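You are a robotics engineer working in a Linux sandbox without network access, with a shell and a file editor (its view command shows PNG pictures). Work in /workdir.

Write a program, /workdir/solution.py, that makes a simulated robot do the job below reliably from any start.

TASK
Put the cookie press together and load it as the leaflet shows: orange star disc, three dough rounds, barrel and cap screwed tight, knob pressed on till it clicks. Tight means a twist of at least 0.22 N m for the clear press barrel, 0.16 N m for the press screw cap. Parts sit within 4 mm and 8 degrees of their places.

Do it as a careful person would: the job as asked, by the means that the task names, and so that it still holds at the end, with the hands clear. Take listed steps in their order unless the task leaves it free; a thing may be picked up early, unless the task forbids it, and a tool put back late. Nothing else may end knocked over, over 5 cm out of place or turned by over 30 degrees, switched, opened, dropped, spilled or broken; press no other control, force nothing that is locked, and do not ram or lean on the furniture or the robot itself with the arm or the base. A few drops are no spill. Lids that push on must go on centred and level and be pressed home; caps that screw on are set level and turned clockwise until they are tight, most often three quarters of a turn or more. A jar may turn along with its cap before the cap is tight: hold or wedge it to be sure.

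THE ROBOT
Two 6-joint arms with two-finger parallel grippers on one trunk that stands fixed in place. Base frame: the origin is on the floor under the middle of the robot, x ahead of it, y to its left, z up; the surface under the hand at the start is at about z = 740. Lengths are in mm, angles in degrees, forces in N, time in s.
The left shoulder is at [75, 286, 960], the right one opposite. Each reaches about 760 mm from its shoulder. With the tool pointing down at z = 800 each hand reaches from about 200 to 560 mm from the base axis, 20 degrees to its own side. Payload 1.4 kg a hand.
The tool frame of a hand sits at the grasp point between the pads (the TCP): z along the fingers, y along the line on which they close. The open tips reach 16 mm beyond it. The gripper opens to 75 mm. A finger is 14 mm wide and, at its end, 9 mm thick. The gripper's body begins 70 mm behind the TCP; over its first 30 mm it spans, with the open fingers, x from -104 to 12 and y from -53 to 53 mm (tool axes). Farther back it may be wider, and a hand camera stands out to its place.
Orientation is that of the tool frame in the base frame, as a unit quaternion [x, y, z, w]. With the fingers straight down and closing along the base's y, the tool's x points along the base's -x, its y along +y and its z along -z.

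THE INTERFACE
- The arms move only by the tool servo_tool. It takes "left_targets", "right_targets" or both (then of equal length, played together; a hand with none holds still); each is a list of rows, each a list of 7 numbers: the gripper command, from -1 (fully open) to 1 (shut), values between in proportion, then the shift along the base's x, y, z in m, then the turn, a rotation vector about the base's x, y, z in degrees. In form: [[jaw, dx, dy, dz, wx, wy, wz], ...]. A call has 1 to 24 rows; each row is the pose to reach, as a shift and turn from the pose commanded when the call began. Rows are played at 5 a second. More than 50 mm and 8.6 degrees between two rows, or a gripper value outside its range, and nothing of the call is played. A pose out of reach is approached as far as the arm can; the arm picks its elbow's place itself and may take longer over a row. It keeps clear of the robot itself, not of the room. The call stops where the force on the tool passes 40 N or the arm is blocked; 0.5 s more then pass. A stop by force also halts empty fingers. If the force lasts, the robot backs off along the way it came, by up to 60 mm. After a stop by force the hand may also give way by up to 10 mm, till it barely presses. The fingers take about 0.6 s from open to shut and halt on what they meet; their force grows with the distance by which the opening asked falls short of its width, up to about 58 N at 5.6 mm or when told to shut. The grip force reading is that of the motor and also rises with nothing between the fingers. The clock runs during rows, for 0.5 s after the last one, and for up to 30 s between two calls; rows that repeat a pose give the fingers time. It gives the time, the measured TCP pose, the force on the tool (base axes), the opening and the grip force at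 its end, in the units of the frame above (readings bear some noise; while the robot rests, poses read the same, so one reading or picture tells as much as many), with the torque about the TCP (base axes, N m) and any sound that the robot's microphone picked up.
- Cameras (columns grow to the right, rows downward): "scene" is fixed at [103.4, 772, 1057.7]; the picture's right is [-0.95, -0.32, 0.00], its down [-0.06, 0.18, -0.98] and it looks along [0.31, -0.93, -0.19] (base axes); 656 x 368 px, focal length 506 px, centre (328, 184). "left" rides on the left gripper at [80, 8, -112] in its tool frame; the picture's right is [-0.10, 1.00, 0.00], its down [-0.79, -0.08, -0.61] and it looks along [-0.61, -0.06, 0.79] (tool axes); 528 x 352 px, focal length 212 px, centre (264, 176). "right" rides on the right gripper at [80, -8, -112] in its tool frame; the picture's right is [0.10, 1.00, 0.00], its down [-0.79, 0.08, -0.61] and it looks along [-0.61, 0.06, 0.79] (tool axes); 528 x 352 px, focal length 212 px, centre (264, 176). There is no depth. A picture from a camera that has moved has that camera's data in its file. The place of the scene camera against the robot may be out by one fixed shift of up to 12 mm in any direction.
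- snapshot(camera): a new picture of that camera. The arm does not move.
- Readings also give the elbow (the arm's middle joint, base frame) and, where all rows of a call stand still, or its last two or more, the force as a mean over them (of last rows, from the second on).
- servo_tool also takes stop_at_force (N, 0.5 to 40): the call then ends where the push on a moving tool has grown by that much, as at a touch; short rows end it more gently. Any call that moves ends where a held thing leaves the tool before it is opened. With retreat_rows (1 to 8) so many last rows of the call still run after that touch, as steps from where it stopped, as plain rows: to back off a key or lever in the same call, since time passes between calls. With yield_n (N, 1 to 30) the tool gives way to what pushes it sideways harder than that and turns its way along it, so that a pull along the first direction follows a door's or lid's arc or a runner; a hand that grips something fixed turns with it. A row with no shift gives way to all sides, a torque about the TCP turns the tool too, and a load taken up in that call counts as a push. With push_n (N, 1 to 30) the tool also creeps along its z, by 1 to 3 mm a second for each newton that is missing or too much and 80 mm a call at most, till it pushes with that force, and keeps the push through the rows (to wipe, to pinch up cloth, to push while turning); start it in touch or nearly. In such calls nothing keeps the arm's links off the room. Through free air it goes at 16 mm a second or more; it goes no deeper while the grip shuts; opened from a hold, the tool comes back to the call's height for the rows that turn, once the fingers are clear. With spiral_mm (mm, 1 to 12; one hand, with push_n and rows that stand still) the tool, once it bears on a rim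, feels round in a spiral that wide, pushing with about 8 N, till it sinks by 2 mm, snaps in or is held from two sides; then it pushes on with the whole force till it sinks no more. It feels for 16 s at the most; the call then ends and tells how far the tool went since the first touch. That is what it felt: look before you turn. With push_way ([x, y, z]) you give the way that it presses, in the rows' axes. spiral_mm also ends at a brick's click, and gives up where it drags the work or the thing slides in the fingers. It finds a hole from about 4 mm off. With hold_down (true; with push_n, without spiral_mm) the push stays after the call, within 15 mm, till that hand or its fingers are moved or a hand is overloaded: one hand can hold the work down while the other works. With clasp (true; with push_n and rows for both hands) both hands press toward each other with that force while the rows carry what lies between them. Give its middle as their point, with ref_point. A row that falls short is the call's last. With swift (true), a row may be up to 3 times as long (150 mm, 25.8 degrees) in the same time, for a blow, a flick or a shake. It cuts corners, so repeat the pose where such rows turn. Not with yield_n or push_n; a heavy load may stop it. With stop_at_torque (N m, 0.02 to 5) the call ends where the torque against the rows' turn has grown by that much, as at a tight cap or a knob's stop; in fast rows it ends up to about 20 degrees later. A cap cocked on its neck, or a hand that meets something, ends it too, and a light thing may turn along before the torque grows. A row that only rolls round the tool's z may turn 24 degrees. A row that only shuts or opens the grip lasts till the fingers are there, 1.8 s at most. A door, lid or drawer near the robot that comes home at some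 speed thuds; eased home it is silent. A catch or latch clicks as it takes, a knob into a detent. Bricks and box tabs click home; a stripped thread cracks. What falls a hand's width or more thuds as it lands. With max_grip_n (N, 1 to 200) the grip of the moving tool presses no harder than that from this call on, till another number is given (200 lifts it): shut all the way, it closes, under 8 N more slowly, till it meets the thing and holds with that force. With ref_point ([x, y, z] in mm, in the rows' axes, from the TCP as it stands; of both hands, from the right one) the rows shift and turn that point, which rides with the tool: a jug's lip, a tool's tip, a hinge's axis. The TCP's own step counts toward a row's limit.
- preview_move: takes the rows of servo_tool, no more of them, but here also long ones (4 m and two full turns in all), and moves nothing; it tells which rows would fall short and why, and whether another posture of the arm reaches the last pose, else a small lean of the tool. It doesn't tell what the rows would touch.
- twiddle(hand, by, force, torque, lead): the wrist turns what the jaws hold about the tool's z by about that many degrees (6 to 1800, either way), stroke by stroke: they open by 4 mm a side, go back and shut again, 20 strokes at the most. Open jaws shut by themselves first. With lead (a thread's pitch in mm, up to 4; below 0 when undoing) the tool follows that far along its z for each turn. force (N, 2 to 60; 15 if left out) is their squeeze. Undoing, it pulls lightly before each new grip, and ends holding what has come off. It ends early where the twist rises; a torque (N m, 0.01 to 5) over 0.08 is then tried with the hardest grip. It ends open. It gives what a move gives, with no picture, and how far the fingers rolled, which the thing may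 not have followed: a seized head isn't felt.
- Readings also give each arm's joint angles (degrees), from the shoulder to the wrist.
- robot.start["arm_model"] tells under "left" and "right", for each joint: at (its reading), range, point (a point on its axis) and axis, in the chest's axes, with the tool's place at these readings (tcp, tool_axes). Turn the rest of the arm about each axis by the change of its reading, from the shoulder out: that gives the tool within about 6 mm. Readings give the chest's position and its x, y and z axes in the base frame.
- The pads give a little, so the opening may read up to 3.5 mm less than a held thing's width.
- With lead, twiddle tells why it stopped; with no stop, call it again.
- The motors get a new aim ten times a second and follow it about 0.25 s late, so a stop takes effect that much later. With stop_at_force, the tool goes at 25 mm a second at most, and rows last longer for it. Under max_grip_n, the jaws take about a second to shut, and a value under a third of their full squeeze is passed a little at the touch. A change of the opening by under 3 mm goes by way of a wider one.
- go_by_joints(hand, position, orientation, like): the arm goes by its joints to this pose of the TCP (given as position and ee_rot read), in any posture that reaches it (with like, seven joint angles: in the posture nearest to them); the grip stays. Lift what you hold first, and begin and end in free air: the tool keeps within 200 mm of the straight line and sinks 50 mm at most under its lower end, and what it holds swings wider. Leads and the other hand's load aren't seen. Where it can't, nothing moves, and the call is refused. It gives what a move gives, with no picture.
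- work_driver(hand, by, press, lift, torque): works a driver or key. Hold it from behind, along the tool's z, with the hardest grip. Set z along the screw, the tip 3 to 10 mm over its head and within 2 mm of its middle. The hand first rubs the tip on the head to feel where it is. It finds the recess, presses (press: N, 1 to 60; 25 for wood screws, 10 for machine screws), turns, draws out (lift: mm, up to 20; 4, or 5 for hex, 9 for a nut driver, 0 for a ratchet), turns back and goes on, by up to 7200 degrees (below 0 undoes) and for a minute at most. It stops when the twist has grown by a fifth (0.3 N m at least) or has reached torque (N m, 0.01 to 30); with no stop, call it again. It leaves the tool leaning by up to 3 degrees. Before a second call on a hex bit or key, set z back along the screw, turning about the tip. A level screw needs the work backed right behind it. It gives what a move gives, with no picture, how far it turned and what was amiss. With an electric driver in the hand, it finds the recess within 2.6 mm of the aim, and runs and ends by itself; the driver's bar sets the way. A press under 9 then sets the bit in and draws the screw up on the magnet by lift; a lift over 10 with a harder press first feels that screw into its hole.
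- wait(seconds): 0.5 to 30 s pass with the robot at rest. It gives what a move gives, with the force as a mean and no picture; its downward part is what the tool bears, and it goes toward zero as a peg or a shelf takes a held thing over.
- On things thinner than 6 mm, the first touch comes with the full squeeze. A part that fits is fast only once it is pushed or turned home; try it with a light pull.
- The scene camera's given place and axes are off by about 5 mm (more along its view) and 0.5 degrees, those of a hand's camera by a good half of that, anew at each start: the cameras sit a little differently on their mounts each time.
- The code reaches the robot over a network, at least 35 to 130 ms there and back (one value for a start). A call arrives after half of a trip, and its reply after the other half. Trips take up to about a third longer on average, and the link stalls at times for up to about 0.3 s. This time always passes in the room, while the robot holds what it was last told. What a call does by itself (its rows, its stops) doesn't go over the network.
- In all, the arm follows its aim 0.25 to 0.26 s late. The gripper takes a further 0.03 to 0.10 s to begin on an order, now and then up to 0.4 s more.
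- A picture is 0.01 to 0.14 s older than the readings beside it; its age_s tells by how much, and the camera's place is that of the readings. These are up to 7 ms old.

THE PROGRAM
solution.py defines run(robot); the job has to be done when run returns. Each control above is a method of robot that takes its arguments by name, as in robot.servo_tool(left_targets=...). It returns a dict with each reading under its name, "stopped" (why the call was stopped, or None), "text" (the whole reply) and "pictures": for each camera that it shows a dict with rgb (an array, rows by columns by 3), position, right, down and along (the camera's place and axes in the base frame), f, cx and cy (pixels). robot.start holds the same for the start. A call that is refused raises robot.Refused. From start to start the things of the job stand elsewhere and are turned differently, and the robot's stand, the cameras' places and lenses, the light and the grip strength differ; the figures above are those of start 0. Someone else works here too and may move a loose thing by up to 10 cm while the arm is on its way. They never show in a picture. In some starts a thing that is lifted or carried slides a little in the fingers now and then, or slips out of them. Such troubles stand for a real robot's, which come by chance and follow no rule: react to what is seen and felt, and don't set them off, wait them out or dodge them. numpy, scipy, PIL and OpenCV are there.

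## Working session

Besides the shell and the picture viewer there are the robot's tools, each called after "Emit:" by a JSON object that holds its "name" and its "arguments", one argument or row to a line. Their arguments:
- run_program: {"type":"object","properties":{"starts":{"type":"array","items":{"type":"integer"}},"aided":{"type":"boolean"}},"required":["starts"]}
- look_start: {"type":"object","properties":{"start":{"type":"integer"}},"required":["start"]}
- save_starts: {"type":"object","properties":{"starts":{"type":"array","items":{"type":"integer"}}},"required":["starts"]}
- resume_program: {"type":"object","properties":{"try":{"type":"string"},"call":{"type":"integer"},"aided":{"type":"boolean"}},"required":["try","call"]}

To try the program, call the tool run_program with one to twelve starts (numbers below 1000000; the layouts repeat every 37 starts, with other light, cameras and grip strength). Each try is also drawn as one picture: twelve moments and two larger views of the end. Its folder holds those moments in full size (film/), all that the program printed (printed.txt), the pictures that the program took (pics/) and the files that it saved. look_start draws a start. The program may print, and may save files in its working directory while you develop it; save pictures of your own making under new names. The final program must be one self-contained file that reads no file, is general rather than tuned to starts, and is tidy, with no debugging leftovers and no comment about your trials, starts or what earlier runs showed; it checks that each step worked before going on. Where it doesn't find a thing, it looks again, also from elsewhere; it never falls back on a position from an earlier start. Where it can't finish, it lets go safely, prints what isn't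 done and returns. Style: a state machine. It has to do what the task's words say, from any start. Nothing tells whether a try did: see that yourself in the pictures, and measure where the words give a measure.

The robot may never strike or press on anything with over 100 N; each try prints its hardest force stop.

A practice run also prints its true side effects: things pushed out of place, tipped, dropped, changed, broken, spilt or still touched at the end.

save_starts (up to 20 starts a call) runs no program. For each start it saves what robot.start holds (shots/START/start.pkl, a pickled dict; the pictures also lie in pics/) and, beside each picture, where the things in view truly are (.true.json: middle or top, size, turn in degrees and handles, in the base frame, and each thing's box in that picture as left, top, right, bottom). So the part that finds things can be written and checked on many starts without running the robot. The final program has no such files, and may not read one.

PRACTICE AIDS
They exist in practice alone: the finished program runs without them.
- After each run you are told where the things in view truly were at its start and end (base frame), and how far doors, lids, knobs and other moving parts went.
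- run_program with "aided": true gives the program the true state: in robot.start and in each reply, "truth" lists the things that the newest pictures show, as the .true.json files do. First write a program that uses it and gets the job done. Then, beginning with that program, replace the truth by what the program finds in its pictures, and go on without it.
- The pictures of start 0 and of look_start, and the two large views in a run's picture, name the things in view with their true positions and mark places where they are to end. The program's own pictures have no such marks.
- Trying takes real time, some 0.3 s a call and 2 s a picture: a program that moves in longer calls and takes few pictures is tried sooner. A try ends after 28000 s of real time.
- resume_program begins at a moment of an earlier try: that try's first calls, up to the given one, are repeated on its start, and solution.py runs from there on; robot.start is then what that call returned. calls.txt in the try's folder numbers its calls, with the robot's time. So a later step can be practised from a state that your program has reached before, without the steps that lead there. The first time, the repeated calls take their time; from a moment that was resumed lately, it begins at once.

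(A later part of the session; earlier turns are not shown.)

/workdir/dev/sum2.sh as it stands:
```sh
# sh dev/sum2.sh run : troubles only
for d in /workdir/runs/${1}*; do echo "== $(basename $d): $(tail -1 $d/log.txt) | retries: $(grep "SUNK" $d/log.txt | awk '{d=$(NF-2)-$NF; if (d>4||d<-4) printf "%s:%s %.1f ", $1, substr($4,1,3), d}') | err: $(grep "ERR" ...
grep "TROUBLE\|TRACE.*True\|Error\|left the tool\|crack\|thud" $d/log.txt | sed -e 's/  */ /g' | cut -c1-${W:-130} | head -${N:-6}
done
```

Emit:
{"name": "run_program", "arguments": {
  "starts": [52,66,69,39,41,68,72,44,47,51,55,59],
  "aided": true
}}

```text
start 52: the program ran to its end; ended at 790 s after 468 calls; force stops 0; side effects: none; picture: runs/051_start52/film.png
truly, at the start (base frame, mm): press foot ring middle [510.0, -19.0, 752.0], turned -93.0 degrees; orange star disc middle [294.0, 49.0, 760.0], turned -84.0 degrees; cocoa dough round middle [530.0, -269.0, 752.0], turned -159.0 degrees; vanilla dough round middle [203.0, -80.0, 752.0], turned 127.0 degrees; cocoa dough round middle [239.0, -277.0, 752.0], turned 148.0 degrees; press plunger middle [280.0, -104.0, 785.0], turned 57.0 degrees; clear press barrel middle [410.0, 146.0, 787.0], turned 50.0 degrees; press screw cap middle [539.0, -147.0, 748.0], turned 144.0 degrees; red press knob middle [383.0, -88.0, 754.0], turned -90.0 degrees; yellow flower disc middle [214.0, 41.0, 760.0], turned -84.0 degrees; wooden disc rest middle [294.0, 49.0, 749.0], turned -84.0 degrees; small white board middle [313.0, -186.0, 743.0], turned -90.0 degrees; blue clover disc middle [373.0, 57.0, 760.0], turned -84.0 degrees; brown carton middle [238.0, 314.0, 754.0], turned -86.0 degrees; clear square lid middle [283.0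, -472.0, 760.0], turned -90.0 degrees; yellow carton middle [348.0, 314.0, 754.0], turned -95.0 degrees
truly, at the end (base frame, mm): press foot ring middle [382.0, -25.0, 752.0], turned 42.0 degrees; orange star disc middle [382.0, -25.0, 750.0], turned -95.0 degrees; cocoa dough round middle [383.0, -25.0, 813.0], turned -122.0 degrees; vanilla dough round middle [381.0, -23.0, 789.0], turned 169.0 degrees; cocoa dough round middle [383.0, -24.0, 765.0], turned 177.0 degrees; press plunger middle [382.0, -24.0, 870.0], turned 50.0 degrees; clear press barrel middle [382.0, -25.0, 800.0], turned -170.0 degrees; press screw cap middle [382.0, -25.0, 845.0], turned -66.0 degrees; red press knob middle [382.0, -24.0, 919.0], turned -130.0 degrees; brown carton middle [238.0, 314.0, 754.0], turned -86.0 degrees; pink cookie mailer right inner wall middle [300.0, 423.0, 741.0], turned to -0.0 degrees (shut 90.0, open 0.0); clear square lid middle [283.0, -472.0, 760.0], turned -90.0 degrees; yellow carton middle [348.0, 314.0, 754.0], turned -95.0 degrees; pink cookie mailer right outer wall middle [300.0, 486.0, 741.0], turned to -0.0 degrees (shut 90.0, open 0.0); pink cookie mailer right back ear middle [379.0, 497.0, 741.0], turned to 0.0 degrees (shut 90.0, open 0.0); small white board middle [313.0, -186.0, 743.0], turned -90.0 degrees
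truly, parts that move: pink cookie mailer right inner wall turns from 90 (shut) to 0 (open) degrees: -0 at the start, -0 to -0 on the way, -0 at the end; pink cookie mailer right outer wall turns from 90 (shut) to 0 (open) degrees: -0 at the start, -0 to -0 on the way, -0 at the end; pink cookie mailer right back ear turns from 90 (shut) to 0 (open) degrees: 0 at the start, 0 to 0 on the way, 0 at the end; pink cookie mailer right wall top turns from 90 (shut) to 0 (open) degrees: -0 at the start, -0 to -0 on the way, -0 at the end; pink cookie mailer right front ear turns from 90 (shut) to 0 (open) degrees: -0 at the start, -0 to -0 on the way, -0 at the end
done 8 t 789.5 cpu 73

start 66: the program ran to its end; ended at 472 s after 294 calls; force stops 0; side effects: none; picture: runs/051_start66/film.png
truly, at the start (base frame, mm): press foot ring middle [318.0, -229.0, 752.0], turned -6.0 degrees; orange star disc middle [337.0, 121.0, 760.0], turned -86.0 degrees; cocoa dough round middle [339.0, -79.0, 758.0], turned -177.0 degrees; vanilla dough round middle [540.0, -177.0, 752.0], turned 20.0 degrees; cocoa dough round middle [240.0, 205.0, 752.0], turned 59.0 degrees; press plunger middle [546.0, -26.0, 785.0], turned -101.0 degrees; clear press barrel middle [283.0, 21.0, 787.0], turned 38.0 degrees; press screw cap middle [444.0, 8.0, 748.0], turned -72.0 degrees; red press knob middle [419.0, 262.0, 754.0], turned 22.0 degrees; yellow flower disc middle [257.0, 115.0, 760.0], turned -86.0 degrees; small white board middle [382.0, -112.0, 743.0], turned -101.0 degrees; wooden disc rest middle [337.0, 121.0, 749.0], turned -86.0 degrees; blue clover disc middle [417.0, 127.0, 760.0], turned -86.0 degrees; clear square lid middle [283.0, -422.0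, 760.0], turned -90.0 degrees; brown carton middle [238.0, 364.0, 754.0], turned -86.0 degrees; yellow carton middle [348.0, 364.0, 754.0], turned -95.0 degrees
truly, at the end (base frame, mm): press foot ring middle [410.0, -215.0, 752.0], turned -9.0 degrees; cocoa dough round middle [410.0, -215.0, 765.0], turned 164.0 degrees; vanilla dough round middle [410.0, -216.0, 789.0], turned 107.0 degrees; cocoa dough round middle [182.0, 159.0, 752.0], turned 60.0 degrees; press plunger middle [546.0, -26.0, 785.0], turned -101.0 degrees; clear press barrel middle [410.0, -215.0, 800.0], turned 168.0 degrees; press screw cap middle [444.0, 8.0, 748.0], turned -72.0 degrees; brown carton middle [238.0, 364.0, 754.0], turned -86.0 degrees; clear square lid middle [283.0, -422.0, 760.0], turned -90.0 degrees; yellow carton middle [348.0, 364.0, 754.0], turned -95.0 degrees; pink cookie mailer right inner wall middle [300.0, 473.0, 741.0], turned to -0.0 degrees (shut 90.0, open 0.0); pink cookie mailer right front ear middle [221.0, 547.0, 741.0], turned to -0.0 degrees (shut 90.0, open 0.0); pink cookie mailer right outer wall middle [300.0, 536.0, 741.0], turned to -0.0 degrees (shut 90.0, open 0.0); red divider strip middle [416.0, -527.0, 760.0], turned -90.0 degrees; pink cookie mailer right back ear middle [379.0, 547.0, 741.0], turned to 0.0 degrees (shut 90.0, open 0.0); green carton middle [458.0, 364.0, 754.0], turned -87.0 degrees
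truly, parts that move: pink cookie mailer right inner wall turns from 90 (shut) to 0 (open) degrees: -0 at the start, -0 to -0 on the way, -0 at the end; pink cookie mailer right wall top turns from 90 (shut) to 0 (open) degrees: -0 at the start, -0 to -0 on the way, -0 at the end; pink cookie mailer right outer wall turns from 90 (shut) to 0 (open) degrees: -0 at the start, -0 to -0 on the way, -0 at the end; pink cookie mailer right front ear turns from 90 (shut) to 0 (open) degrees: -0 at the start, -0 to -0 on the way, -0 at the end; pink cookie mailer right back ear turns from 90 (shut) to 0 (open) degrees: 0 at the start, 0 to 0 on the way, 0 at the end
relocate: there is no way to take the cocoa round
draw_near: there is no way to take the cocoa round
draw_near: there is no way to take the cocoa round
draw_near: there is no way to take the cocoa round
draw_near: there is no way to take the cocoa round
draw_near: there is no way to take the cocoa round
draw_near: there is no way to take the cocoa round
draw_near: there is no way to take the cocoa round
not done: cocoa round, plunger, cap, knob
done 4 t 472.3 cpu 56

start 69: the program ran to its end; ended at 745 s after 422 calls; force stops 0; side effects: none; picture: runs/051_start69/film.png
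truly, at the start (base frame, mm): press foot ring middle [330.0, -63.0, 752.0], turned -91.0 degrees; orange star disc middle [361.0, 92.0, 760.0], turned -88.0 degrees; cocoa dough round middle [257.0, -27.0, 752.0], turned 66.0 degrees; vanilla dough round middle [322.0, -149.0, 758.0], turned -13.0 degrees; cocoa dough round middle [516.0, -68.0, 752.0], turned 121.0 degrees; press plunger middle [517.0, -226.0, 785.0], turned -168.0 degrees; clear press barrel middle [348.0, -272.0, 787.0], turned -137.0 degrees; press screw cap middle [421.0, -44.0, 748.0], turned 95.0 degrees; red press knob middle [586.0, 23.0, 754.0], turned 6.0 degrees; yellow flower disc middle [281.0, 89.0, 760.0], turned -88.0 degrees; wooden disc rest middle [361.0, 92.0, 749.0], turned -88.0 degrees; blue clover disc middle [441.0, 95.0, 760.0], turned -88.0 degrees; small white board middle [363.0, -186.0, 743.0], turned -90.0 degrees; clear square lid middle [333.0, -472.0, 760.0], turned -90.0 degrees; brown carton middle [288.0, 314.0, 754.0], turned -86.0 degrees; yellow carton middle [398.0, 314.0, 754.0], turned -95.0 degrees
truly, at the end (base frame, mm): press foot ring middle [355.0, -80.0, 752.0], turned -98.0 degrees; cocoa dough round middle [356.0, -80.0, 813.0], turned -128.0 degrees; vanilla dough round middle [355.0, -80.0, 789.0], turned 83.0 degrees; cocoa dough round middle [353.0, -80.0, 765.0], turned 133.0 degrees; press plunger middle [354.0, -80.0, 870.0], turned -70.0 degrees; clear press barrel middle [355.0, -80.0, 800.0], turned 61.0 degrees; press screw cap middle [355.0, -80.0, 845.0], turned -119.0 degrees; red press knob middle [354.0, -80.0, 919.0], turned -19.0 degrees; brown carton middle [288.0, 314.0, 754.0], turned -86.0 degrees; clear square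 lid middle [333.0, -472.0, 760.0], turned -90.0 degrees; pink cookie mailer right front ear middle [271.0, 497.0, 741.0], turned to -0.0 degrees (shut 90.0, open 0.0); pink cookie mailer right inner wall middle [350.0, 423.0, 741.0], turned to -0.0 degrees (shut 90.0, open 0.0); pink cookie mailer right outer wall middle [350.0, 486.0, 741.0], turned to -0.0 degrees (shut 90.0, open 0.0); yellow carton middle [398.0, 314.0, 754.0], turned -95.0 degrees; pink cookie mailer front wall middle [270.0, 609.0, 741.0], turned to 0.0 degrees (shut 90.0, open 0.0); pink cookie mailer right back ear middle [429.0, 497.0, 741.0], turned to 0.0 degrees (shut 90.0, open 0.0)
truly, parts that move: pink cookie mailer right inner wall turns from 90 (shut) to 0 (open) degrees: -0 at the start, -0 to -0 on the way, -0 at the end; pink cookie mailer right wall top turns from 90 (shut) to 0 (open) degrees: -0 at the start, -0 to -0 on the way, -0 at the end; pink cookie mailer right outer wall turns from 90 (shut) to 0 (open) degrees: -0 at the start, -0 to -0 on the way, -0 at the end; pink cookie mailer right front ear turns from 90 (shut) to 0 (open) degrees: -0 at the start, -0 to -0 on the way, -0 at the end; pink cookie mailer front wall turns from 90 (shut) to 0 (open) degrees: 0 at the start, 0 to 0 on the way, 0 at the end; pink cookie mailer right back ear turns from 90 (shut) to 0 (open) degrees: 0 at the start, 0 to 0 on the way, 0 at the end
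relocate: the fingers met something on their way to the cocoa round
done 8 t 745.2 cpu 72

start 39: the program ran to its end; ended at 935 s after 529 calls; force stops 0; side effects: none; picture: runs/051_start39/film.png
truly, at the start (base frame, mm): press foot ring middle [522.0, 28.0, 752.0], turned -71.0 degrees; orange star disc middle [558.0, 171.0, 760.0], turned -90.0 degrees; cocoa dough round middle [410.0, -169.0, 752.0], turned -38.0 degrees; vanilla dough round middle [499.0, -175.0, 752.0], turned -98.0 degrees; cocoa dough round middle [435.0, 88.0, 752.0], turned 126.0 degrees; press plunger middle [744.0, 221.0, 785.0], turned 84.0 degrees; clear press barrel middle [676.0, 58.0, 787.0], turned 87.0 degrees; press screw cap middle [745.0, -153.0, 748.0], turned 110.0 degrees; red press knob middle [490.0, 244.0, 754.0], turned -20.0 degrees; yellow flower disc middle [478.0, 170.0, 760.0], turned -90.0 degrees; wooden disc rest middle [558.0, 171.0, 749.0], turned -90.0 degrees; brown carton middle [488.0, 414.0, 754.0], turned -86.0 degrees; blue clover disc middle [638.0, 171.0, 760.0], turned -90.0 degrees; clear square lid middle [533.0, -372.0, 760.0], turned -90.0 degrees; clear gift box middle [533.0, -572.0, 758.0], turned -90.0 degrees; yellow carton middle [598.0, 414.0, 754.0], turned -95.0 degrees
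truly, at the end (base frame, mm): press foot ring middle [450.0, 314.0, 752.0], turned -40.0 degrees; cocoa dough round middle [451.0, 313.0, 813.0], turned 15.0 degrees; vanilla dough round middle [450.0, 316.0, 789.0], turned -38.0 degrees; cocoa dough round middle [451.0, 315.0, 765.0], turned 156.0 degrees; press plunger middle [451.0, 314.0, 870.0], turned 90.0 degrees; clear press barrel middle [450.0, 314.0, 800.0], turned -84.0 degrees; press screw cap middle [450.0, 314.0, 845.0], turned -14.0 degrees; red press knob middle [451.0, 314.0, 919.0], turned 50.0 degrees; brown carton middle [488.0, 414.0, 754.0], turned -86.0 degrees; clear square lid middle [533.0, -372.0, 760.0], turned -90.0 degrees; pink cookie mailer right front ear middle [471.0, 597.0, 741.0], turned to -0.0 degrees (shut 90.0, open 0.0); yellow flower disc middle [478.0, 170.0, 760.0], turned -90.0 degrees; pink cookie mailer right inner wall middle [550.0, 523.0, 741.0], turned to -0.0 degrees (shut 90.0, open 0.0); clear gift box middle [533.0, -572.0, 758.0], turned -90.0 degrees; pink cookie mailer right wall top middle [550.0, 554.0, 741.0], turned to -0.0 degrees (shut 90.0, open 0.0); yellow carton middle [598.0, 414.0, 754.0], turned -95.0 degrees
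truly, parts that move: pink cookie mailer right inner wall turns from 90 (shut) to 0 (open) degrees: -0 at the start, -0 to -0 on the way, -0 at the end; pink cookie mailer right front ear turns from 90 (shut) to 0 (open) degrees: -0 at the start, -0 to -0 on the way, -0 at the end; pink cookie mailer right wall top turns from 90 (shut) to 0 (open) degrees: -0 at the start, -0 to -0 on the way, -0 at the end
fetch: the left hand lost its load
done 8 t 935.4 cpu 83

start 41: the program ran to its end; ended at 891 s after 533 calls; force stops 0; side effects: none; picture: runs/051_start41/film.png
truly, at the start (base frame, mm): press foot ring middle [505.0, -165.0, 752.0], turned 11.0 degrees; orange star disc middle [299.0, 96.0, 760.0], turned -86.0 degrees; cocoa dough round middle [461.0, -71.0, 752.0], turned -158.0 degrees; vanilla dough round middle [309.0, -210.0, 755.0], turned -151.0 degrees; cocoa dough round middle [214.0, -50.0, 752.0], turned -136.0 degrees; press plunger middle [361.0, -13.0, 785.0], turned 47.0 degrees; clear press barrel middle [363.0, 198.0, 787.0], turned -139.0 degrees; press screw cap middle [515.0, 47.0, 748.0], turned 12.0 degrees; red press knob middle [505.0, 168.0, 754.0], turned 9.0 degrees; blue clover disc middle [379.0, 101.0, 760.0], turned -86.0 degrees; wooden disc rest middle [299.0, 96.0, 749.0], turned -86.0 degrees; yellow flower disc middle [219.0, 90.0, 760.0], turned -86.0 degrees; small white board middle [306.0, -158.0, 743.0], turned -86.0 degrees; yellow carton middle [348.0, 364.0, 754.0], turned -95.0 degrees; brown carton middle [238.0, 364.0, 754.0], turned -86.0 degrees; green carton middle [458.0, 364.0, 754.0], turned -87.0 degrees
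truly, at the end (base frame, mm): press foot ring middle [464.0, -184.0, 752.0], turned 21.0 degrees; cocoa dough round middle [464.0, -183.0, 765.0], turned -179.0 degrees; vanilla dough round middle [463.0, -184.0, 789.0], turned -165.0 degrees; cocoa dough round middle [465.0, -185.0, 813.0], turned -157.0 degrees; press plunger middle [464.0, -185.0, 870.0], turned -32.0 degrees; clear press barrel middle [464.0, -184.0, 800.0], turned -29.0 degrees; press screw cap middle [464.0, -184.0, 845.0], turned 163.0 degrees; red press knob middle [464.0, -185.0, 919.0], turned 21.0 degrees; clear square lid middle [283.0, -422.0, 760.0], turned -90.0 degrees; yellow carton middle [348.0, 364.0, 754.0], turned -95.0 degrees; red divider strip middle [416.0, -527.0, 760.0], turned -90.0 degrees; green carton middle [458.0, 364.0, 754.0], turned -87.0 degrees; clear gift box middle [283.0, -622.0, 758.0], turned -90.0 degrees; small white board middle [306.0, -158.0, 743.0], turned -86.0 degrees; red divider strip middle [449.0, -527.0, 760.0], turned -90.0 degrees; wooden strip rack middle [466.0, -527.0, 749.0], turned -90.0 degrees
truly, parts that move: pink cookie mailer right inner wall turns from 90 (shut) to 0 (open) degrees: -0 at the start, -0 to -0 on the way, -0 at the end; pink cookie mailer right wall top turns from 90 (shut) to 0 (open) degrees: -0 at the start, -0 to -0 on the way, -0 at the end; pink cookie mailer right outer wall turns from 90 (shut) to 0 (open) degrees: -0 at the start, -0 to -0 on the way, -0 at the end; pink cookie mailer right front ear turns from 90 (shut) to 0 (open) degrees: -0 at the start, -0 to -0 on the way, -0 at the end; pink cookie mailer right back ear turns from 90 (shut) to 0 (open) degrees: 0 at the start, 0 to 0 on the way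, 0 at the end; pink cookie mailer right lid wing turns from 90 (shut) to 0 (open) degrees: 0 at the start, 0 to 0 on the way, 0 at the end
feel_disc: the disc doesn't lie flat
done 8 t 891.3 cpu 82

start 68: the program ran to its end; ended at 769 s after 449 calls; force stops 0; side effects: none; picture: runs/051_start68/film.png
truly, at the start (base frame, mm): press foot ring middle [230.0, 14.0, 752.0], turned 152.0 degrees; orange star disc middle [366.0, 166.0, 760.0], turned -90.0 degrees; cocoa dough round middle [354.0, 90.0, 752.0], turned 82.0 degrees; vanilla dough round middle [523.0, 39.0, 752.0], turned -7.0 degrees; cocoa dough round middle [560.0, -163.0, 752.0], turned 71.0 degrees; press plunger middle [336.0, 20.0, 785.0], turned 128.0 degrees; clear press barrel middle [427.0, 71.0, 787.0], turned -122.0 degrees; press screw cap middle [415.0, -184.0, 748.0], turned -3.0 degrees; red press knob middle [496.0, 272.0, 754.0], turned 62.0 degrees; yellow flower disc middle [286.0, 166.0, 760.0], turned -90.0 degrees; wooden disc rest middle [366.0, 166.0, 749.0], turned -90.0 degrees; blue clover disc middle [446.0, 165.0, 760.0], turned -90.0 degrees; small white board middle [363.0, -86.0, 743.0], turned -90.0 degrees; brown carton middle [288.0, 414.0, 754.0], turned -86.0 degrees; yellow carton middle [398.0, 414.0, 754.0], turned -95.0 degrees; green carton middle [508.0, 414.0, 754.0], turned -87.0 degrees
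truly, at the end (base frame, mm): press foot ring middle [333.0, -165.0, 752.0], turned 122.0 degrees; cocoa dough round middle [334.0, -166.0, 813.0], turned 134.0 degrees; vanilla dough round middle [332.0, -164.0, 789.0], turned -24.0 degrees; cocoa dough round middle [334.0, -165.0, 765.0], turned -31.0 degrees; press plunger middle [333.0, -165.0, 870.0], turned 96.0 degrees; clear press barrel middle [333.0, -165.0, 800.0], turned 22.0 degrees; press screw cap middle [333.0, -165.0, 845.0], turned 162.0 degrees; red press knob middle [333.0, -165.0, 919.0], turned 107.0 degrees; brown carton middle [288.0, 414.0, 754.0], turned -86.0 degrees; clear square lid middle [333.0, -372.0, 760.0], turned -90.0 degrees; yellow carton middle [398.0, 414.0, 754.0], turned -95.0 degrees; pink cookie mailer right inner wall middle [350.0, 523.0, 741.0], turned to -0.0 degrees (shut 90.0, open 0.0); clear gift box middle [333.0, -572.0, 758.0], turned -90.0 degrees; yellow flower disc middle [286.0, 166.0, 760.0], turned -90.0 degrees; red divider strip middle [466.0, -477.0, 760.0], turned -90.0 degrees; pink cookie mailer right outer wall middle [350.0, 586.0, 741.0], turned to -0.0 degrees (shut 90.0, open 0.0)
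truly, parts that move: pink cookie mailer right inner wall turns from 90 (shut) to 0 (open) degrees: -0 at the start, -0 to -0 on the way, -0 at the end; pink cookie mailer right wall top turns from 90 (shut) to 0 (open) degrees: -0 at the start, -0 to -0 on the way, -0 at the end; pink cookie mailer right front ear turns from 90 (shut) to 0 (open) degrees: -0 at the start, -0 to -0 on the way, -0 at the end; pink cookie mailer right outer wall turns from 90 (shut) to 0 (open) degrees: -0 at the start, -0 to -0 on the way, -0 at the end
done 8 t 768.5 cpu 73

start 72: the program ran to its end; ended at 735 s after 422 calls; force stops 0; side effects: none; picture: runs/051_start72/film.png
truly, at the start (base frame, mm): press foot ring middle [350.0, 100.0, 752.0], turned 27.0 degrees; orange star disc middle [338.0, 216.0, 760.0], turned -81.0 degrees; cocoa dough round middle [452.0, -167.0, 752.0], turned -136.0 degrees; vanilla dough round middle [216.0, -125.0, 752.0], turned 29.0 degrees; cocoa dough round middle [422.0, -90.0, 758.0], turned 36.0 degrees; press plunger middle [402.0, -5.0, 785.0], turned 10.0 degrees; clear press barrel middle [492.0, 114.0, 787.0], turned 107.0 degrees; press screw cap middle [582.0, -44.0, 748.0], turned -128.0 degrees; red press knob middle [522.0, 275.0, 754.0], turned 47.0 degrees; yellow flower disc middle [259.0, 204.0, 760.0], turned -81.0 degrees; clear square lid middle [333.0, -372.0, 760.0], turned -90.0 degrees; wooden disc rest middle [338.0, 216.0, 749.0], turned -81.0 degrees; blue clover disc middle [417.0, 228.0, 760.0], turned -81.0 degrees; clear gift box middle [333.0, -572.0, 758.0], turned -90.0 degrees; red divider strip middle [466.0, -477.0, 760.0], turned -90.0 degrees; red divider strip middle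 [499.0, -477.0, 760.0], turned -90.0 degrees
truly, at the end (base frame, mm): press foot ring middle [275.0, 2.0, 752.0], turned 19.0 degrees; cocoa dough round middle [275.0, 2.0, 813.0], turned -108.0 degrees; vanilla dough round middle [276.0, 1.0, 789.0], turned 61.0 degrees; cocoa dough round middle [275.0, 2.0, 765.0], turned 21.0 degrees; press plunger middle [275.0, 3.0, 870.0], turned 14.0 degrees; clear press barrel middle [275.0, 2.0, 800.0], turned -122.0 degrees; press screw cap middle [275.0, 2.0, 845.0], turned 67.0 degrees; red press knob middle [275.0, 3.0, 919.0], turned -5.0 degrees; brown carton middle [288.0, 414.0, 754.0], turned -86.0 degrees; clear square lid middle [333.0, -372.0, 760.0], turned -90.0 degrees; yellow carton middle [398.0, 414.0, 754.0], turned -95.0 degrees; yellow flower disc middle [259.0, 204.0, 760.0], turned -81.0 degrees; pink cookie mailer right inner wall middle [350.0, 523.0, 741.0], turned to -0.0 degrees (shut 90.0, open 0.0); clear gift box middle [333.0, -572.0, 758.0], turned -90.0 degrees; wooden disc rest middle [338.0, 216.0, 749.0], turned -81.0 degrees; pink cookie mailer right front ear middle [271.0, 597.0, 741.0], turned to -0.0 degrees (shut 90.0, open 0.0)
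truly, parts that move: pink cookie mailer right inner wall turns from 90 (shut) to 0 (open) degrees: -0 at the start, -0 to -0 on the way, -0 at the end; pink cookie mailer right wall top turns from 90 (shut) to 0 (open) degrees: -0 at the start, -0 to -0 on the way, -0 at the end; pink cookie mailer right front ear turns from 90 (shut) to 0 (open) degrees: -0 at the start, -0 to -0 on the way, -0 at the end
done 8 t 734.8 cpu 71

start 44: the program ran to its end; ended at 885 s after 506 calls; force stops 0; side effects: none; picture: runs/051_start44/film.png
truly, at the start (base frame, mm): press foot ring middle [542.0, -117.0, 752.0], turned -72.0 degrees; orange star disc middle [328.0, 76.0, 760.0], turned -58.0 degrees; cocoa dough round middle [272.0, -275.0, 756.0], turned 100.0 degrees; vanilla dough round middle [298.0, -196.0, 758.0], turned 29.0 degrees; cocoa dough round middle [363.0, -78.0, 752.0], turned -25.0 degrees; press plunger middle [508.0, 5.0, 785.0], turned 10.0 degrees; clear press barrel middle [503.0, 82.0, 787.0], turned -177.0 degrees; press screw cap middle [488.0, -241.0, 748.0], turned -7.0 degrees; red press knob middle [241.0, -114.0, 754.0], turned 34.0 degrees; yellow flower disc middle [261.0, 33.0, 760.0], turned -58.0 degrees; wooden disc rest middle [328.0, 76.0, 749.0], turned -58.0 degrees; blue clover disc middle [396.0, 119.0, 760.0], turned -58.0 degrees; small white board middle [292.0, -220.0, 743.0], turned -78.0 degrees; brown carton middle [238.0, 314.0, 754.0], turned -86.0 degrees; yellow carton middle [348.0, 314.0, 754.0], turned -95.0 degrees; clear square lid middle [283.0, -472.0, 760.0], turned -90.0 degrees
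truly, at the end (base frame, mm): press foot ring middle [382.0, 214.0, 752.0], turned -43.0 degrees; cocoa dough round middle [381.0, 215.0, 813.0], turned 176.0 degrees; vanilla dough round middle [381.0, 213.0, 789.0], turned 87.0 degrees; cocoa dough round middle [381.0, 213.0, 765.0], turned 92.0 degrees; press plunger middle [381.0, 215.0, 870.0], turned 99.0 degrees; clear press barrel middle [382.0, 214.0, 800.0], turned -2.0 degrees; press screw cap middle [382.0, 214.0, 845.0], turned -81.0 degrees; red press knob middle [381.0, 215.0, 919.0], turned 86.0 degrees; brown carton middle [238.0, 314.0, 754.0], turned -86.0 degrees; clear square lid middle [283.0, -472.0, 760.0], turned -90.0 degrees; pink cookie mailer right inner wall middle [300.0, 423.0, 741.0], turned to -0.0 degrees (shut 90.0, open 0.0); pink cookie mailer right front ear middle [221.0, 497.0, 741.0], turned to -0.0 degrees (shut 90.0, open 0.0); pink cookie mailer right outer wall middle [300.0, 486.0, 741.0], turned to -0.0 degrees (shut 90.0, open 0.0); yellow carton middle [348.0, 314.0, 754.0], turned -95.0 degrees; small white board middle [292.0, -220.0, 743.0], turned -78.0 degrees; pink cookie mailer right back ear middle [379.0, 497.0, 741.0], turned to 0.0 degrees (shut 90.0, open 0.0)
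truly, parts that move: pink cookie mailer right inner wall turns from 90 (shut) to 0 (open) degrees: -0 at the start, -0 to -0 on the way, -0 at the end; pink cookie mailer right wall top turns from 90 (shut) to 0 (open) degrees: -0 at the start, -0 to -0 on the way, -0 at the end; pink cookie mailer right front ear turns from 90 (shut) to 0 (open) degrees: -0 at the start, -0 to -0 on the way, -0 at the end; pink cookie mailer right outer wall turns from 90 (shut) to 0 (open) degrees: -0 at the start, -0 to -0 on the way, -0 at the end; pink cookie mailer right back ear turns from 90 (shut) to 0 (open) degrees: 0 at the start, 0 to 0 on the way, 0 at the end
insert: the plunger doesn't go in
done 8 t 885.2 cpu 82

start 47: the program ran to its end; ended at 753 s after 445 calls; force stops 0; side effects: none; picture: runs/051_start47/film.png
truly, at the start (base frame, mm): press foot ring middle [358.0, -42.0, 752.0], turned -1.0 degrees; orange star disc middle [486.0, 68.0, 760.0], turned -78.0 degrees; cocoa dough round middle [537.0, -259.0, 752.0], turned 151.0 degrees; vanilla dough round middle [507.0, -119.0, 756.0], turned 31.0 degrees; cocoa dough round middle [441.0, -95.0, 752.0], turned 13.0 degrees; press plunger middle [618.0, -54.0, 785.0], turned -88.0 degrees; clear press barrel middle [657.0, -117.0, 787.0], turned 1.0 degrees; press screw cap middle [624.0, -201.0, 748.0], turned 62.0 degrees; red press knob middle [547.0, -30.0, 754.0], turned -151.0 degrees; yellow flower disc middle [408.0, 50.0, 760.0], turned -78.0 degrees; small white board middle [437.0, -167.0, 743.0], turned -89.0 degrees; wooden disc rest middle [486.0, 68.0, 749.0], turned -78.0 degrees; brown carton middle [338.0, 314.0, 754.0], turned -86.0 degrees; blue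 clover disc middle [564.0, 85.0, 760.0], turned -78.0 degrees; yellow carton middle [448.0, 314.0, 754.0], turned -95.0 degrees; clear square lid middle [383.0, -472.0, 760.0], turned -90.0 degrees
truly, at the end (base frame, mm): press foot ring middle [377.0, -40.0, 752.0], turned -8.0 degrees; orange star disc middle [376.0, -40.0, 750.0], turned -153.0 degrees; cocoa dough round middle [378.0, -41.0, 813.0], turned -107.0 degrees; vanilla dough round middle [378.0, -39.0, 789.0], turned -40.0 degrees; cocoa dough round middle [377.0, -41.0, 765.0], turned 18.0 degrees; press plunger middle [376.0, -40.0, 870.0], turned -82.0 degrees; clear press barrel middle [377.0, -40.0, 800.0], turned -174.0 degrees; press screw cap middle [377.0, -40.0, 845.0], turned -98.0 degrees; red press knob middle [376.0, -40.0, 919.0], turned -141.0 degrees; brown carton middle [338.0, 314.0, 754.0], turned -86.0 degrees; pink cookie mailer right front ear middle [321.0, 497.0, 741.0], turned to -0.0 degrees (shut 90.0, open 0.0); clear square lid middle [383.0, -472.0, 760.0], turned -90.0 degrees; pink cookie mailer right inner wall middle [400.0, 423.0, 741.0], turned to -0.0 degrees (shut 90.0, open 0.0); pink cookie mailer right outer wall middle [400.0, 486.0, 741.0], turned to -0.0 degrees (shut 90.0, open 0.0); yellow carton middle [448.0, 314.0, 754.0], turned -95.0 degrees; pink cookie mailer front wall middle [320.0, 609.0, 741.0], turned to 0.0 degrees (shut 90.0, open 0.0)
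truly, parts that move: pink cookie mailer right inner wall turns from 90 (shut) to 0 (open) degrees: -0 at the start, -0 to -0 on the way, -0 at the end; pink cookie mailer right wall top turns from 90 (shut) to 0 (open) degrees: -0 at the start, -0 to -0 on the way, -0 at the end; pink cookie mailer right front ear turns from 90 (shut) to 0 (open) degrees: -0 at the start, -0 to -0 on the way, -0 at the end; pink cookie mailer right outer wall turns from 90 (shut) to 0 (open) degrees: -0 at the start, -0 to -0 on the way, -0 at the end; pink cookie mailer front wall turns from 90 (shut) to 0 (open) degrees: 0 at the start, 0 to 0 on the way, 0 at the end
done 8 t 752.7 cpu 74

start 51: the program ran to its end; ended at 941 s after 563 calls; force stops 0; side effects: none; picture: runs/051_start51/film.png
truly, at the start (base frame, mm): press foot ring middle [548.0, -141.0, 752.0], turned 164.0 degrees; orange star disc middle [476.0, -50.0, 760.0], turned -92.0 degrees; cocoa dough round middle [572.0, -323.0, 752.0], turned -104.0 degrees; vanilla dough round middle [369.0, -128.0, 752.0], turned 145.0 degrees; cocoa dough round middle [559.0, -261.0, 757.0], turned 2.0 degrees; press plunger middle [441.0, -316.0, 785.0], turned -68.0 degrees; clear press barrel middle [653.0, 31.0, 787.0], turned -172.0 degrees; press screw cap middle [673.0, -245.0, 748.0], turned 105.0 degrees; red press knob middle [548.0, 81.0, 754.0], turned -41.0 degrees; yellow flower disc middle [396.0, -47.0, 760.0], turned -92.0 degrees; small white board middle [445.0, -234.0, 743.0], turned -91.0 degrees; brown carton middle [388.0, 264.0, 754.0], turned -86.0 degrees; wooden disc rest middle [476.0, -50.0, 749.0], turned -92.0 degrees; blue clover disc middle [556.0, -52.0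, 760.0], turned -92.0 degrees; yellow carton middle [498.0, 264.0, 754.0], turned -95.0 degrees; clear square lid middle [433.0, -522.0, 760.0], turned -90.0 degrees
truly, at the end (base frame, mm): press foot ring middle [356.0, 52.0, 752.0], turned -81.0 degrees; cocoa dough round middle [357.0, 52.0, 813.0], turned -33.0 degrees; vanilla dough round middle [357.0, 52.0, 789.0], turned -131.0 degrees; cocoa dough round middle [356.0, 53.0, 765.0], turned 79.0 degrees; press plunger middle [356.0, 53.0, 870.0], turned -107.0 degrees; clear press barrel middle [356.0, 52.0, 800.0], turned 58.0 degrees; press screw cap middle [356.0, 52.0, 845.0], turned -26.0 degrees; red press knob middle [356.0, 53.0, 919.0], turned -53.0 degrees; clear square lid middle [433.0, -522.0, 760.0], turned -90.0 degrees; small white board middle [445.0, -234.0, 743.0], turned -91.0 degrees; yellow carton middle [498.0, 264.0, 754.0], turned -95.0 degrees; yellow flower disc middle [396.0, -47.0, 760.0], turned -92.0 degrees
truly, parts that move: pink cookie mailer right inner wall turns from 90 (shut) to 0 (open) degrees: -0 at the start, -0 to -0 on the way, -0 at the end; pink cookie mailer right front ear turns from 90 (shut) to 0 (open) degrees: -0 at the start, -0 to -0 on the way, -0 at the end; pink cookie mailer right wall top turns from 90 (shut) to 0 (open) degrees: -0 at the start, -0 to -0 on the way, -0 at the end; pink cookie mailer right outer wall turns from 90 (shut) to 0 (open) degrees: -0 at the start, -0 to -0 on the way, -0 at the end; pink cookie mailer right back ear turns from 90 (shut) to 0 (open) degrees: 0 at the start, 0 to 0 on the way, 0 at the end; pink cookie mailer front wall turns from 90 (shut) to 0 (open) degrees: 0 at the start, 0 to 0 on the way,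 0 at the end
tighten: the left hand lost its load
insert: the knob doesn't go in
done 8 t 941.3 cpu 83

start 55: the program ran to its end; ended at 831 s after 495 calls; force stops 0; side effects: none; picture: runs/051_start55/film.png
truly, at the start (base frame, mm): press foot ring middle [458.0, 268.0, 752.0], turned 77.0 degrees; orange star disc middle [474.0, 115.0, 760.0], turned -91.0 degrees; cocoa dough round middle [377.0, -138.0, 755.0], turned 82.0 degrees; vanilla dough round middle [636.0, 51.0, 752.0], turned 133.0 degrees; cocoa dough round middle [369.0, 15.0, 752.0], turned -169.0 degrees; press plunger middle [631.0, -124.0, 785.0], turned 163.0 degrees; clear press barrel middle [608.0, 317.0, 787.0], turned 119.0 degrees; press screw cap middle [548.0, -181.0, 748.0], turned 92.0 degrees; red press knob middle [497.0, 43.0, 754.0], turned -130.0 degrees; clear square lid middle [433.0, -372.0, 760.0], turned -90.0 degrees; yellow flower disc middle [394.0, 116.0, 760.0], turned -91.0 degrees; brown carton middle [388.0, 414.0, 754.0], turned -86.0 degrees; clear gift box middle [433.0, -572.0, 758.0], turned -90.0 degrees; wooden disc rest middle [474.0, 115.0, 749.0], turned -91.0 degrees; yellow carton middle [498.0, 414.0, 754.0], turned -95.0 degrees; red divider strip middle [566.0, -477.0, 760.0], turned -90.0 degrees
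truly, at the end (base frame, mm): press foot ring middle [388.0, 210.0, 752.0], turned 58.0 degrees; cocoa dough round middle [389.0, 208.0, 813.0], turned 89.0 degrees; vanilla dough round middle [386.0, 210.0, 789.0], turned 94.0 degrees; cocoa dough round middle [388.0, 210.0, 765.0], turned -151.0 degrees; press plunger middle [388.0, 209.0, 870.0], turned -153.0 degrees; clear press barrel middle [388.0, 210.0, 800.0], turned -130.0 degrees; press screw cap middle [388.0, 210.0, 845.0], turned 29.0 degrees; red press knob middle [388.0, 209.0, 919.0], turned 139.0 degrees; brown carton middle [388.0, 414.0, 754.0], turned -86.0 degrees; clear square lid middle [433.0, -372.0, 760.0], turned -90.0 degrees; pink cookie mailer right front ear middle [371.0, 597.0, 741.0], turned to -0.0 degrees (shut 90.0, open 0.0); yellow carton middle [498.0, 414.0, 754.0], turned -95.0 degrees; pink cookie mailer right inner wall middle [450.0, 523.0, 741.0], turned to -0.0 degrees (shut 90.0, open 0.0); clear gift box middle [433.0, -572.0, 758.0], turned -90.0 degrees; pink cookie mailer right wall top middle [450.0, 554.0, 741.0], turned to -0.0 degrees (shut 90.0, open 0.0); pink cookie mailer right outer wall middle [450.0, 586.0, 741.0], turned to -0.0 degrees (shut 90.0, open 0.0)
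truly, parts that move: pink cookie mailer right inner wall turns from 90 (shut) to 0 (open) degrees: -0 at the start, -0 to -0 on the way, -0 at the end; pink cookie mailer right front ear turns from 90 (shut) to 0 (open) degrees: -0 at the start, -0 to -0 on the way, -0 at the end; pink cookie mailer right wall top turns from 90 (shut) to 0 (open) degrees: -0 at the start, -0 to -0 on the way, -0 at the end; pink cookie mailer right outer wall turns from 90 (shut) to 0 (open) degrees: -0 at the start, -0 to -0 on the way, -0 at the end
relocate: the right hand lost its load
done 8 t 830.5 cpu 68

start 59: the program ran to its end; ended at 861 s after 506 calls; force stops 0; side effects: none; picture: runs/051_start59/film.png
truly, at the start (base frame, mm): press foot ring middle [406.0, -183.0, 752.0], turned -92.0 degrees; orange star disc middle [537.0, 179.0, 760.0], turned -81.0 degrees; cocoa dough round middle [643.0, -79.0, 752.0], turned -19.0 degrees; vanilla dough round middle [325.0, -85.0, 755.0], turned -139.0 degrees; cocoa dough round middle [408.0, -89.0, 758.0], turned 35.0 degrees; press plunger middle [401.0, 71.0, 785.0], turned -45.0 degrees; clear press barrel middle [507.0, 58.0, 787.0], turned -111.0 degrees; press screw cap middle [609.0, 60.0, 748.0], turned -87.0 degrees; red press knob middle [675.0, -146.0, 754.0], turned 11.0 degrees; brown carton middle [388.0, 414.0, 754.0], turned -86.0 degrees; pink cookie mailer right inner wall middle [450.0, 523.0, 741.0], turned to -0.0 degrees (shut 90.0, open 0.0); yellow carton middle [498.0, 414.0, 754.0], turned -95.0 degrees; pink cookie mailer right front ear middle [371.0, 597.0, 741.0], turned to -0.0 degrees (shut 90.0, open 0.0); pink cookie mailer right wall top middle [450.0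, 554.0, 741.0], turned to -0.0 degrees (shut 90.0, open 0.0); pink cookie mailer right outer wall middle [450.0, 586.0, 741.0], turned to -0.0 degrees (shut 90.0, open 0.0); clear square lid middle [433.0, -372.0, 760.0], turned -90.0 degrees
truly, at the end (base frame, mm): press foot ring middle [364.0, 180.0, 752.0], turned -66.0 degrees; cocoa dough round middle [365.0, 180.0, 813.0], turned 114.0 degrees; vanilla dough round middle [363.0, 179.0, 789.0], turned -67.0 degrees; cocoa dough round middle [365.0, 180.0, 765.0], turned 171.0 degrees; press plunger middle [364.0, 180.0, 870.0], turned -33.0 degrees; clear press barrel middle [364.0, 180.0, 800.0], turned 173.0 degrees; press screw cap middle [364.0, 180.0, 845.0], turned 142.0 degrees; red press knob middle [364.0, 180.0, 919.0], turned 50.0 degrees; brown carton middle [388.0, 414.0, 754.0], turned -86.0 degrees; clear square lid middle [433.0, -372.0, 760.0], turned -90.0 degrees; pink cookie mailer right inner wall middle [450.0, 523.0, 741.0], turned to -0.0 degrees (shut 90.0, open 0.0); yellow carton middle [498.0, 414.0, 754.0], turned -95.0 degrees; clear gift box middle [433.0, -572.0, 758.0], turned -90.0 degrees; pink cookie mailer right outer wall middle [450.0, 586.0, 741.0], turned to -0.0 degrees (shut 90.0, open 0.0); yellow flower disc middle [458.0, 166.0, 760.0], turned -81.0 degrees; red divider strip middle [566.0, -477.0, 760.0], turned -90.0 degrees
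truly, parts that move: pink cookie mailer right inner wall turns from 90 (shut) to 0 (open) degrees: -0 at the start, -0 to -0 on the way, -0 at the end; pink cookie mailer right front ear turns from 90 (shut) to 0 (open) degrees: -0 at the start, -0 to -0 on the way, -0 at the end; pink cookie mailer right wall top turns from 90 (shut) to 0 (open) degrees: -0 at the start, -0 to -0 on the way, -0 at the end; pink cookie mailer right outer wall turns from 90 (shut) to 0 (open) degrees: -0 at the start, -0 to -0 on the way, -0 at the end
done 8 t 861.3 cpu 79
```

```bash
cd /workdir; N=6 sh dev/sum2.sh 051
```

```text
== 051_start39: 529 t935 END 8 | retries: 270:van -4.6  | err: 
224 t404 . l {} tcp [458.2 324. 862.5] yaw3 F [-0.1 -0.2 0.8] Tz -0.01 w 64.5 {'heard': 'thud'}
280 t490 TRACE cocoa round True [ 458.4 -177.3 740. ] true [448, -181, 752] y-36 T0 z740
377 t648 TRACE cap True [ 692.2 -157.8 740. ] true [684, -163, 748] y110 T0 z740
406 t701 . l {} foot [469. 58.1 797.4] yaw-31 F [ 3.2 -1.5 -0.6] Tz -0.02 w 12.7 stopped in row 5 (left hand): the held thing left
406 t701 TROUBLE the left hand lost its load
== 051_start41: 533 t891 END 8 | retries:  | err: 
90 t155 TROUBLE the disc doesn't lie flat
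308 t530 . r {} tcp [ 461.9 -182.3 862.5] yaw17 F [-1.4 0.3 0.7] Tz 0.01 w 64.3 {'heard': 'thud'}
== 051_start44: 506 t885 END 8 | retries: 316:plu 4.1 334:plu 4.1  | err: 309:plu(-3.1,-0.3,4.3)p19 
204 t371 . l {} tcp [388.9 215.7 863. ] yaw-15 F [0.2 0.2 0.8] Tz 0.02 w 64.4 {'heard': 'thud'}
335 t581 TROUBLE the plunger doesn't go in
== 051_start47: 445 t753 END 8 | retries:  | err: 
221 t384 . r {} tcp [371.7 -50.3 862.4] yaw39 F [1.1 0.5 0.3] Tz 0.0 w 64.3 {'heard': 'thud'}
== 051_start51: 563 t941 END 8 | retries: 72:ora -6.2 250:coc 6.2 508:kno 9.6 518:kno 10.0 524:kno 9.8  | err: 
185 t306 . l {} foot [355.9 45.4 794.1] yaw70 F [ 0.7 -0.5 -1.5] Tz 0.05 w 0.0 stopped in row 5 (left hand): the held thing left t
185 t306 TROUBLE the left hand lost its load
525 t889 TROUBLE the knob doesn't go in
== 051_start52: 468 t790 END 8 | retries:  | err: 
440 t747 TRACE knob True [ 449.2 -134.6 740. ] true [458, -132, 754] y-88 T0 z740
== 051_start55: 495 t830 END 8 | retries:  | err: 
102 t172 TRACE barrel True [509.6 325.3 740. ] true [510, 327, 787] y118 T0 z740
209 t353 . l {} tcp [381.9 211.2 863.6] yaw-16 F [-0.3 0. 0.6] Tz 0.03 w 64.2 {'heard': 'thud'}
267 t435 . r {} foot [ 373.4 -136.1 798. ] yaw27 F [-2.6 -2.5 0.5] Tz 0.0 w 21.2 stopped in row 4 (right hand): the held thing lef
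267 t435 TROUBLE the right hand lost its load
272 t441 TRACE cocoa round True [ 304.9 -146.6 740. ] true [307, -148, 752] y65 T180 z740
== 051_start59: 506 t861 END 8 | retries: 211:coc -6.2  | err: 
478 t823 TRACE knob True [500.6 -1. 740. ] true [508, 1, 754] y38 T0 z740
== 051_start66: 294 t472 END 4 | retries: 65:ora -4.8  | err: 58:ora(2.8,-0.6,-4.8)p20 
265 t430 TRACE cocoa round True [200.1 167.9 740. ] true [184, 160, 752] y60 T0 z740
267 t432 TRACE cocoa round True [186.2 156. 740. ] true [182, 159, 752] y60 T0 z740
267 t432 TROUBLE there is no way to take the cocoa round
272 t441 TROUBLE there is no way to take the cocoa round
275 t445 TROUBLE there is no way to take the cocoa round
278 t449 TROUBLE there is no way to take the cocoa round
== 051_start68: 449 t768 END 8 | retries:  | err: 
== 051_start69: 422 t745 END 8 | retries:  | err: 
162 t295 TROUBLE the fingers met something on their way to the cocoa round
== 051_start72: 422 t735 END 8 | retries: 258:van -5.3  | err: 
214 t381 . l {} tcp [268.2 7.9 860.7] yaw-55 F [ 1. -0.4 0.3] Tz -0.02 w 64.3 {'heard': 'thud'}
```

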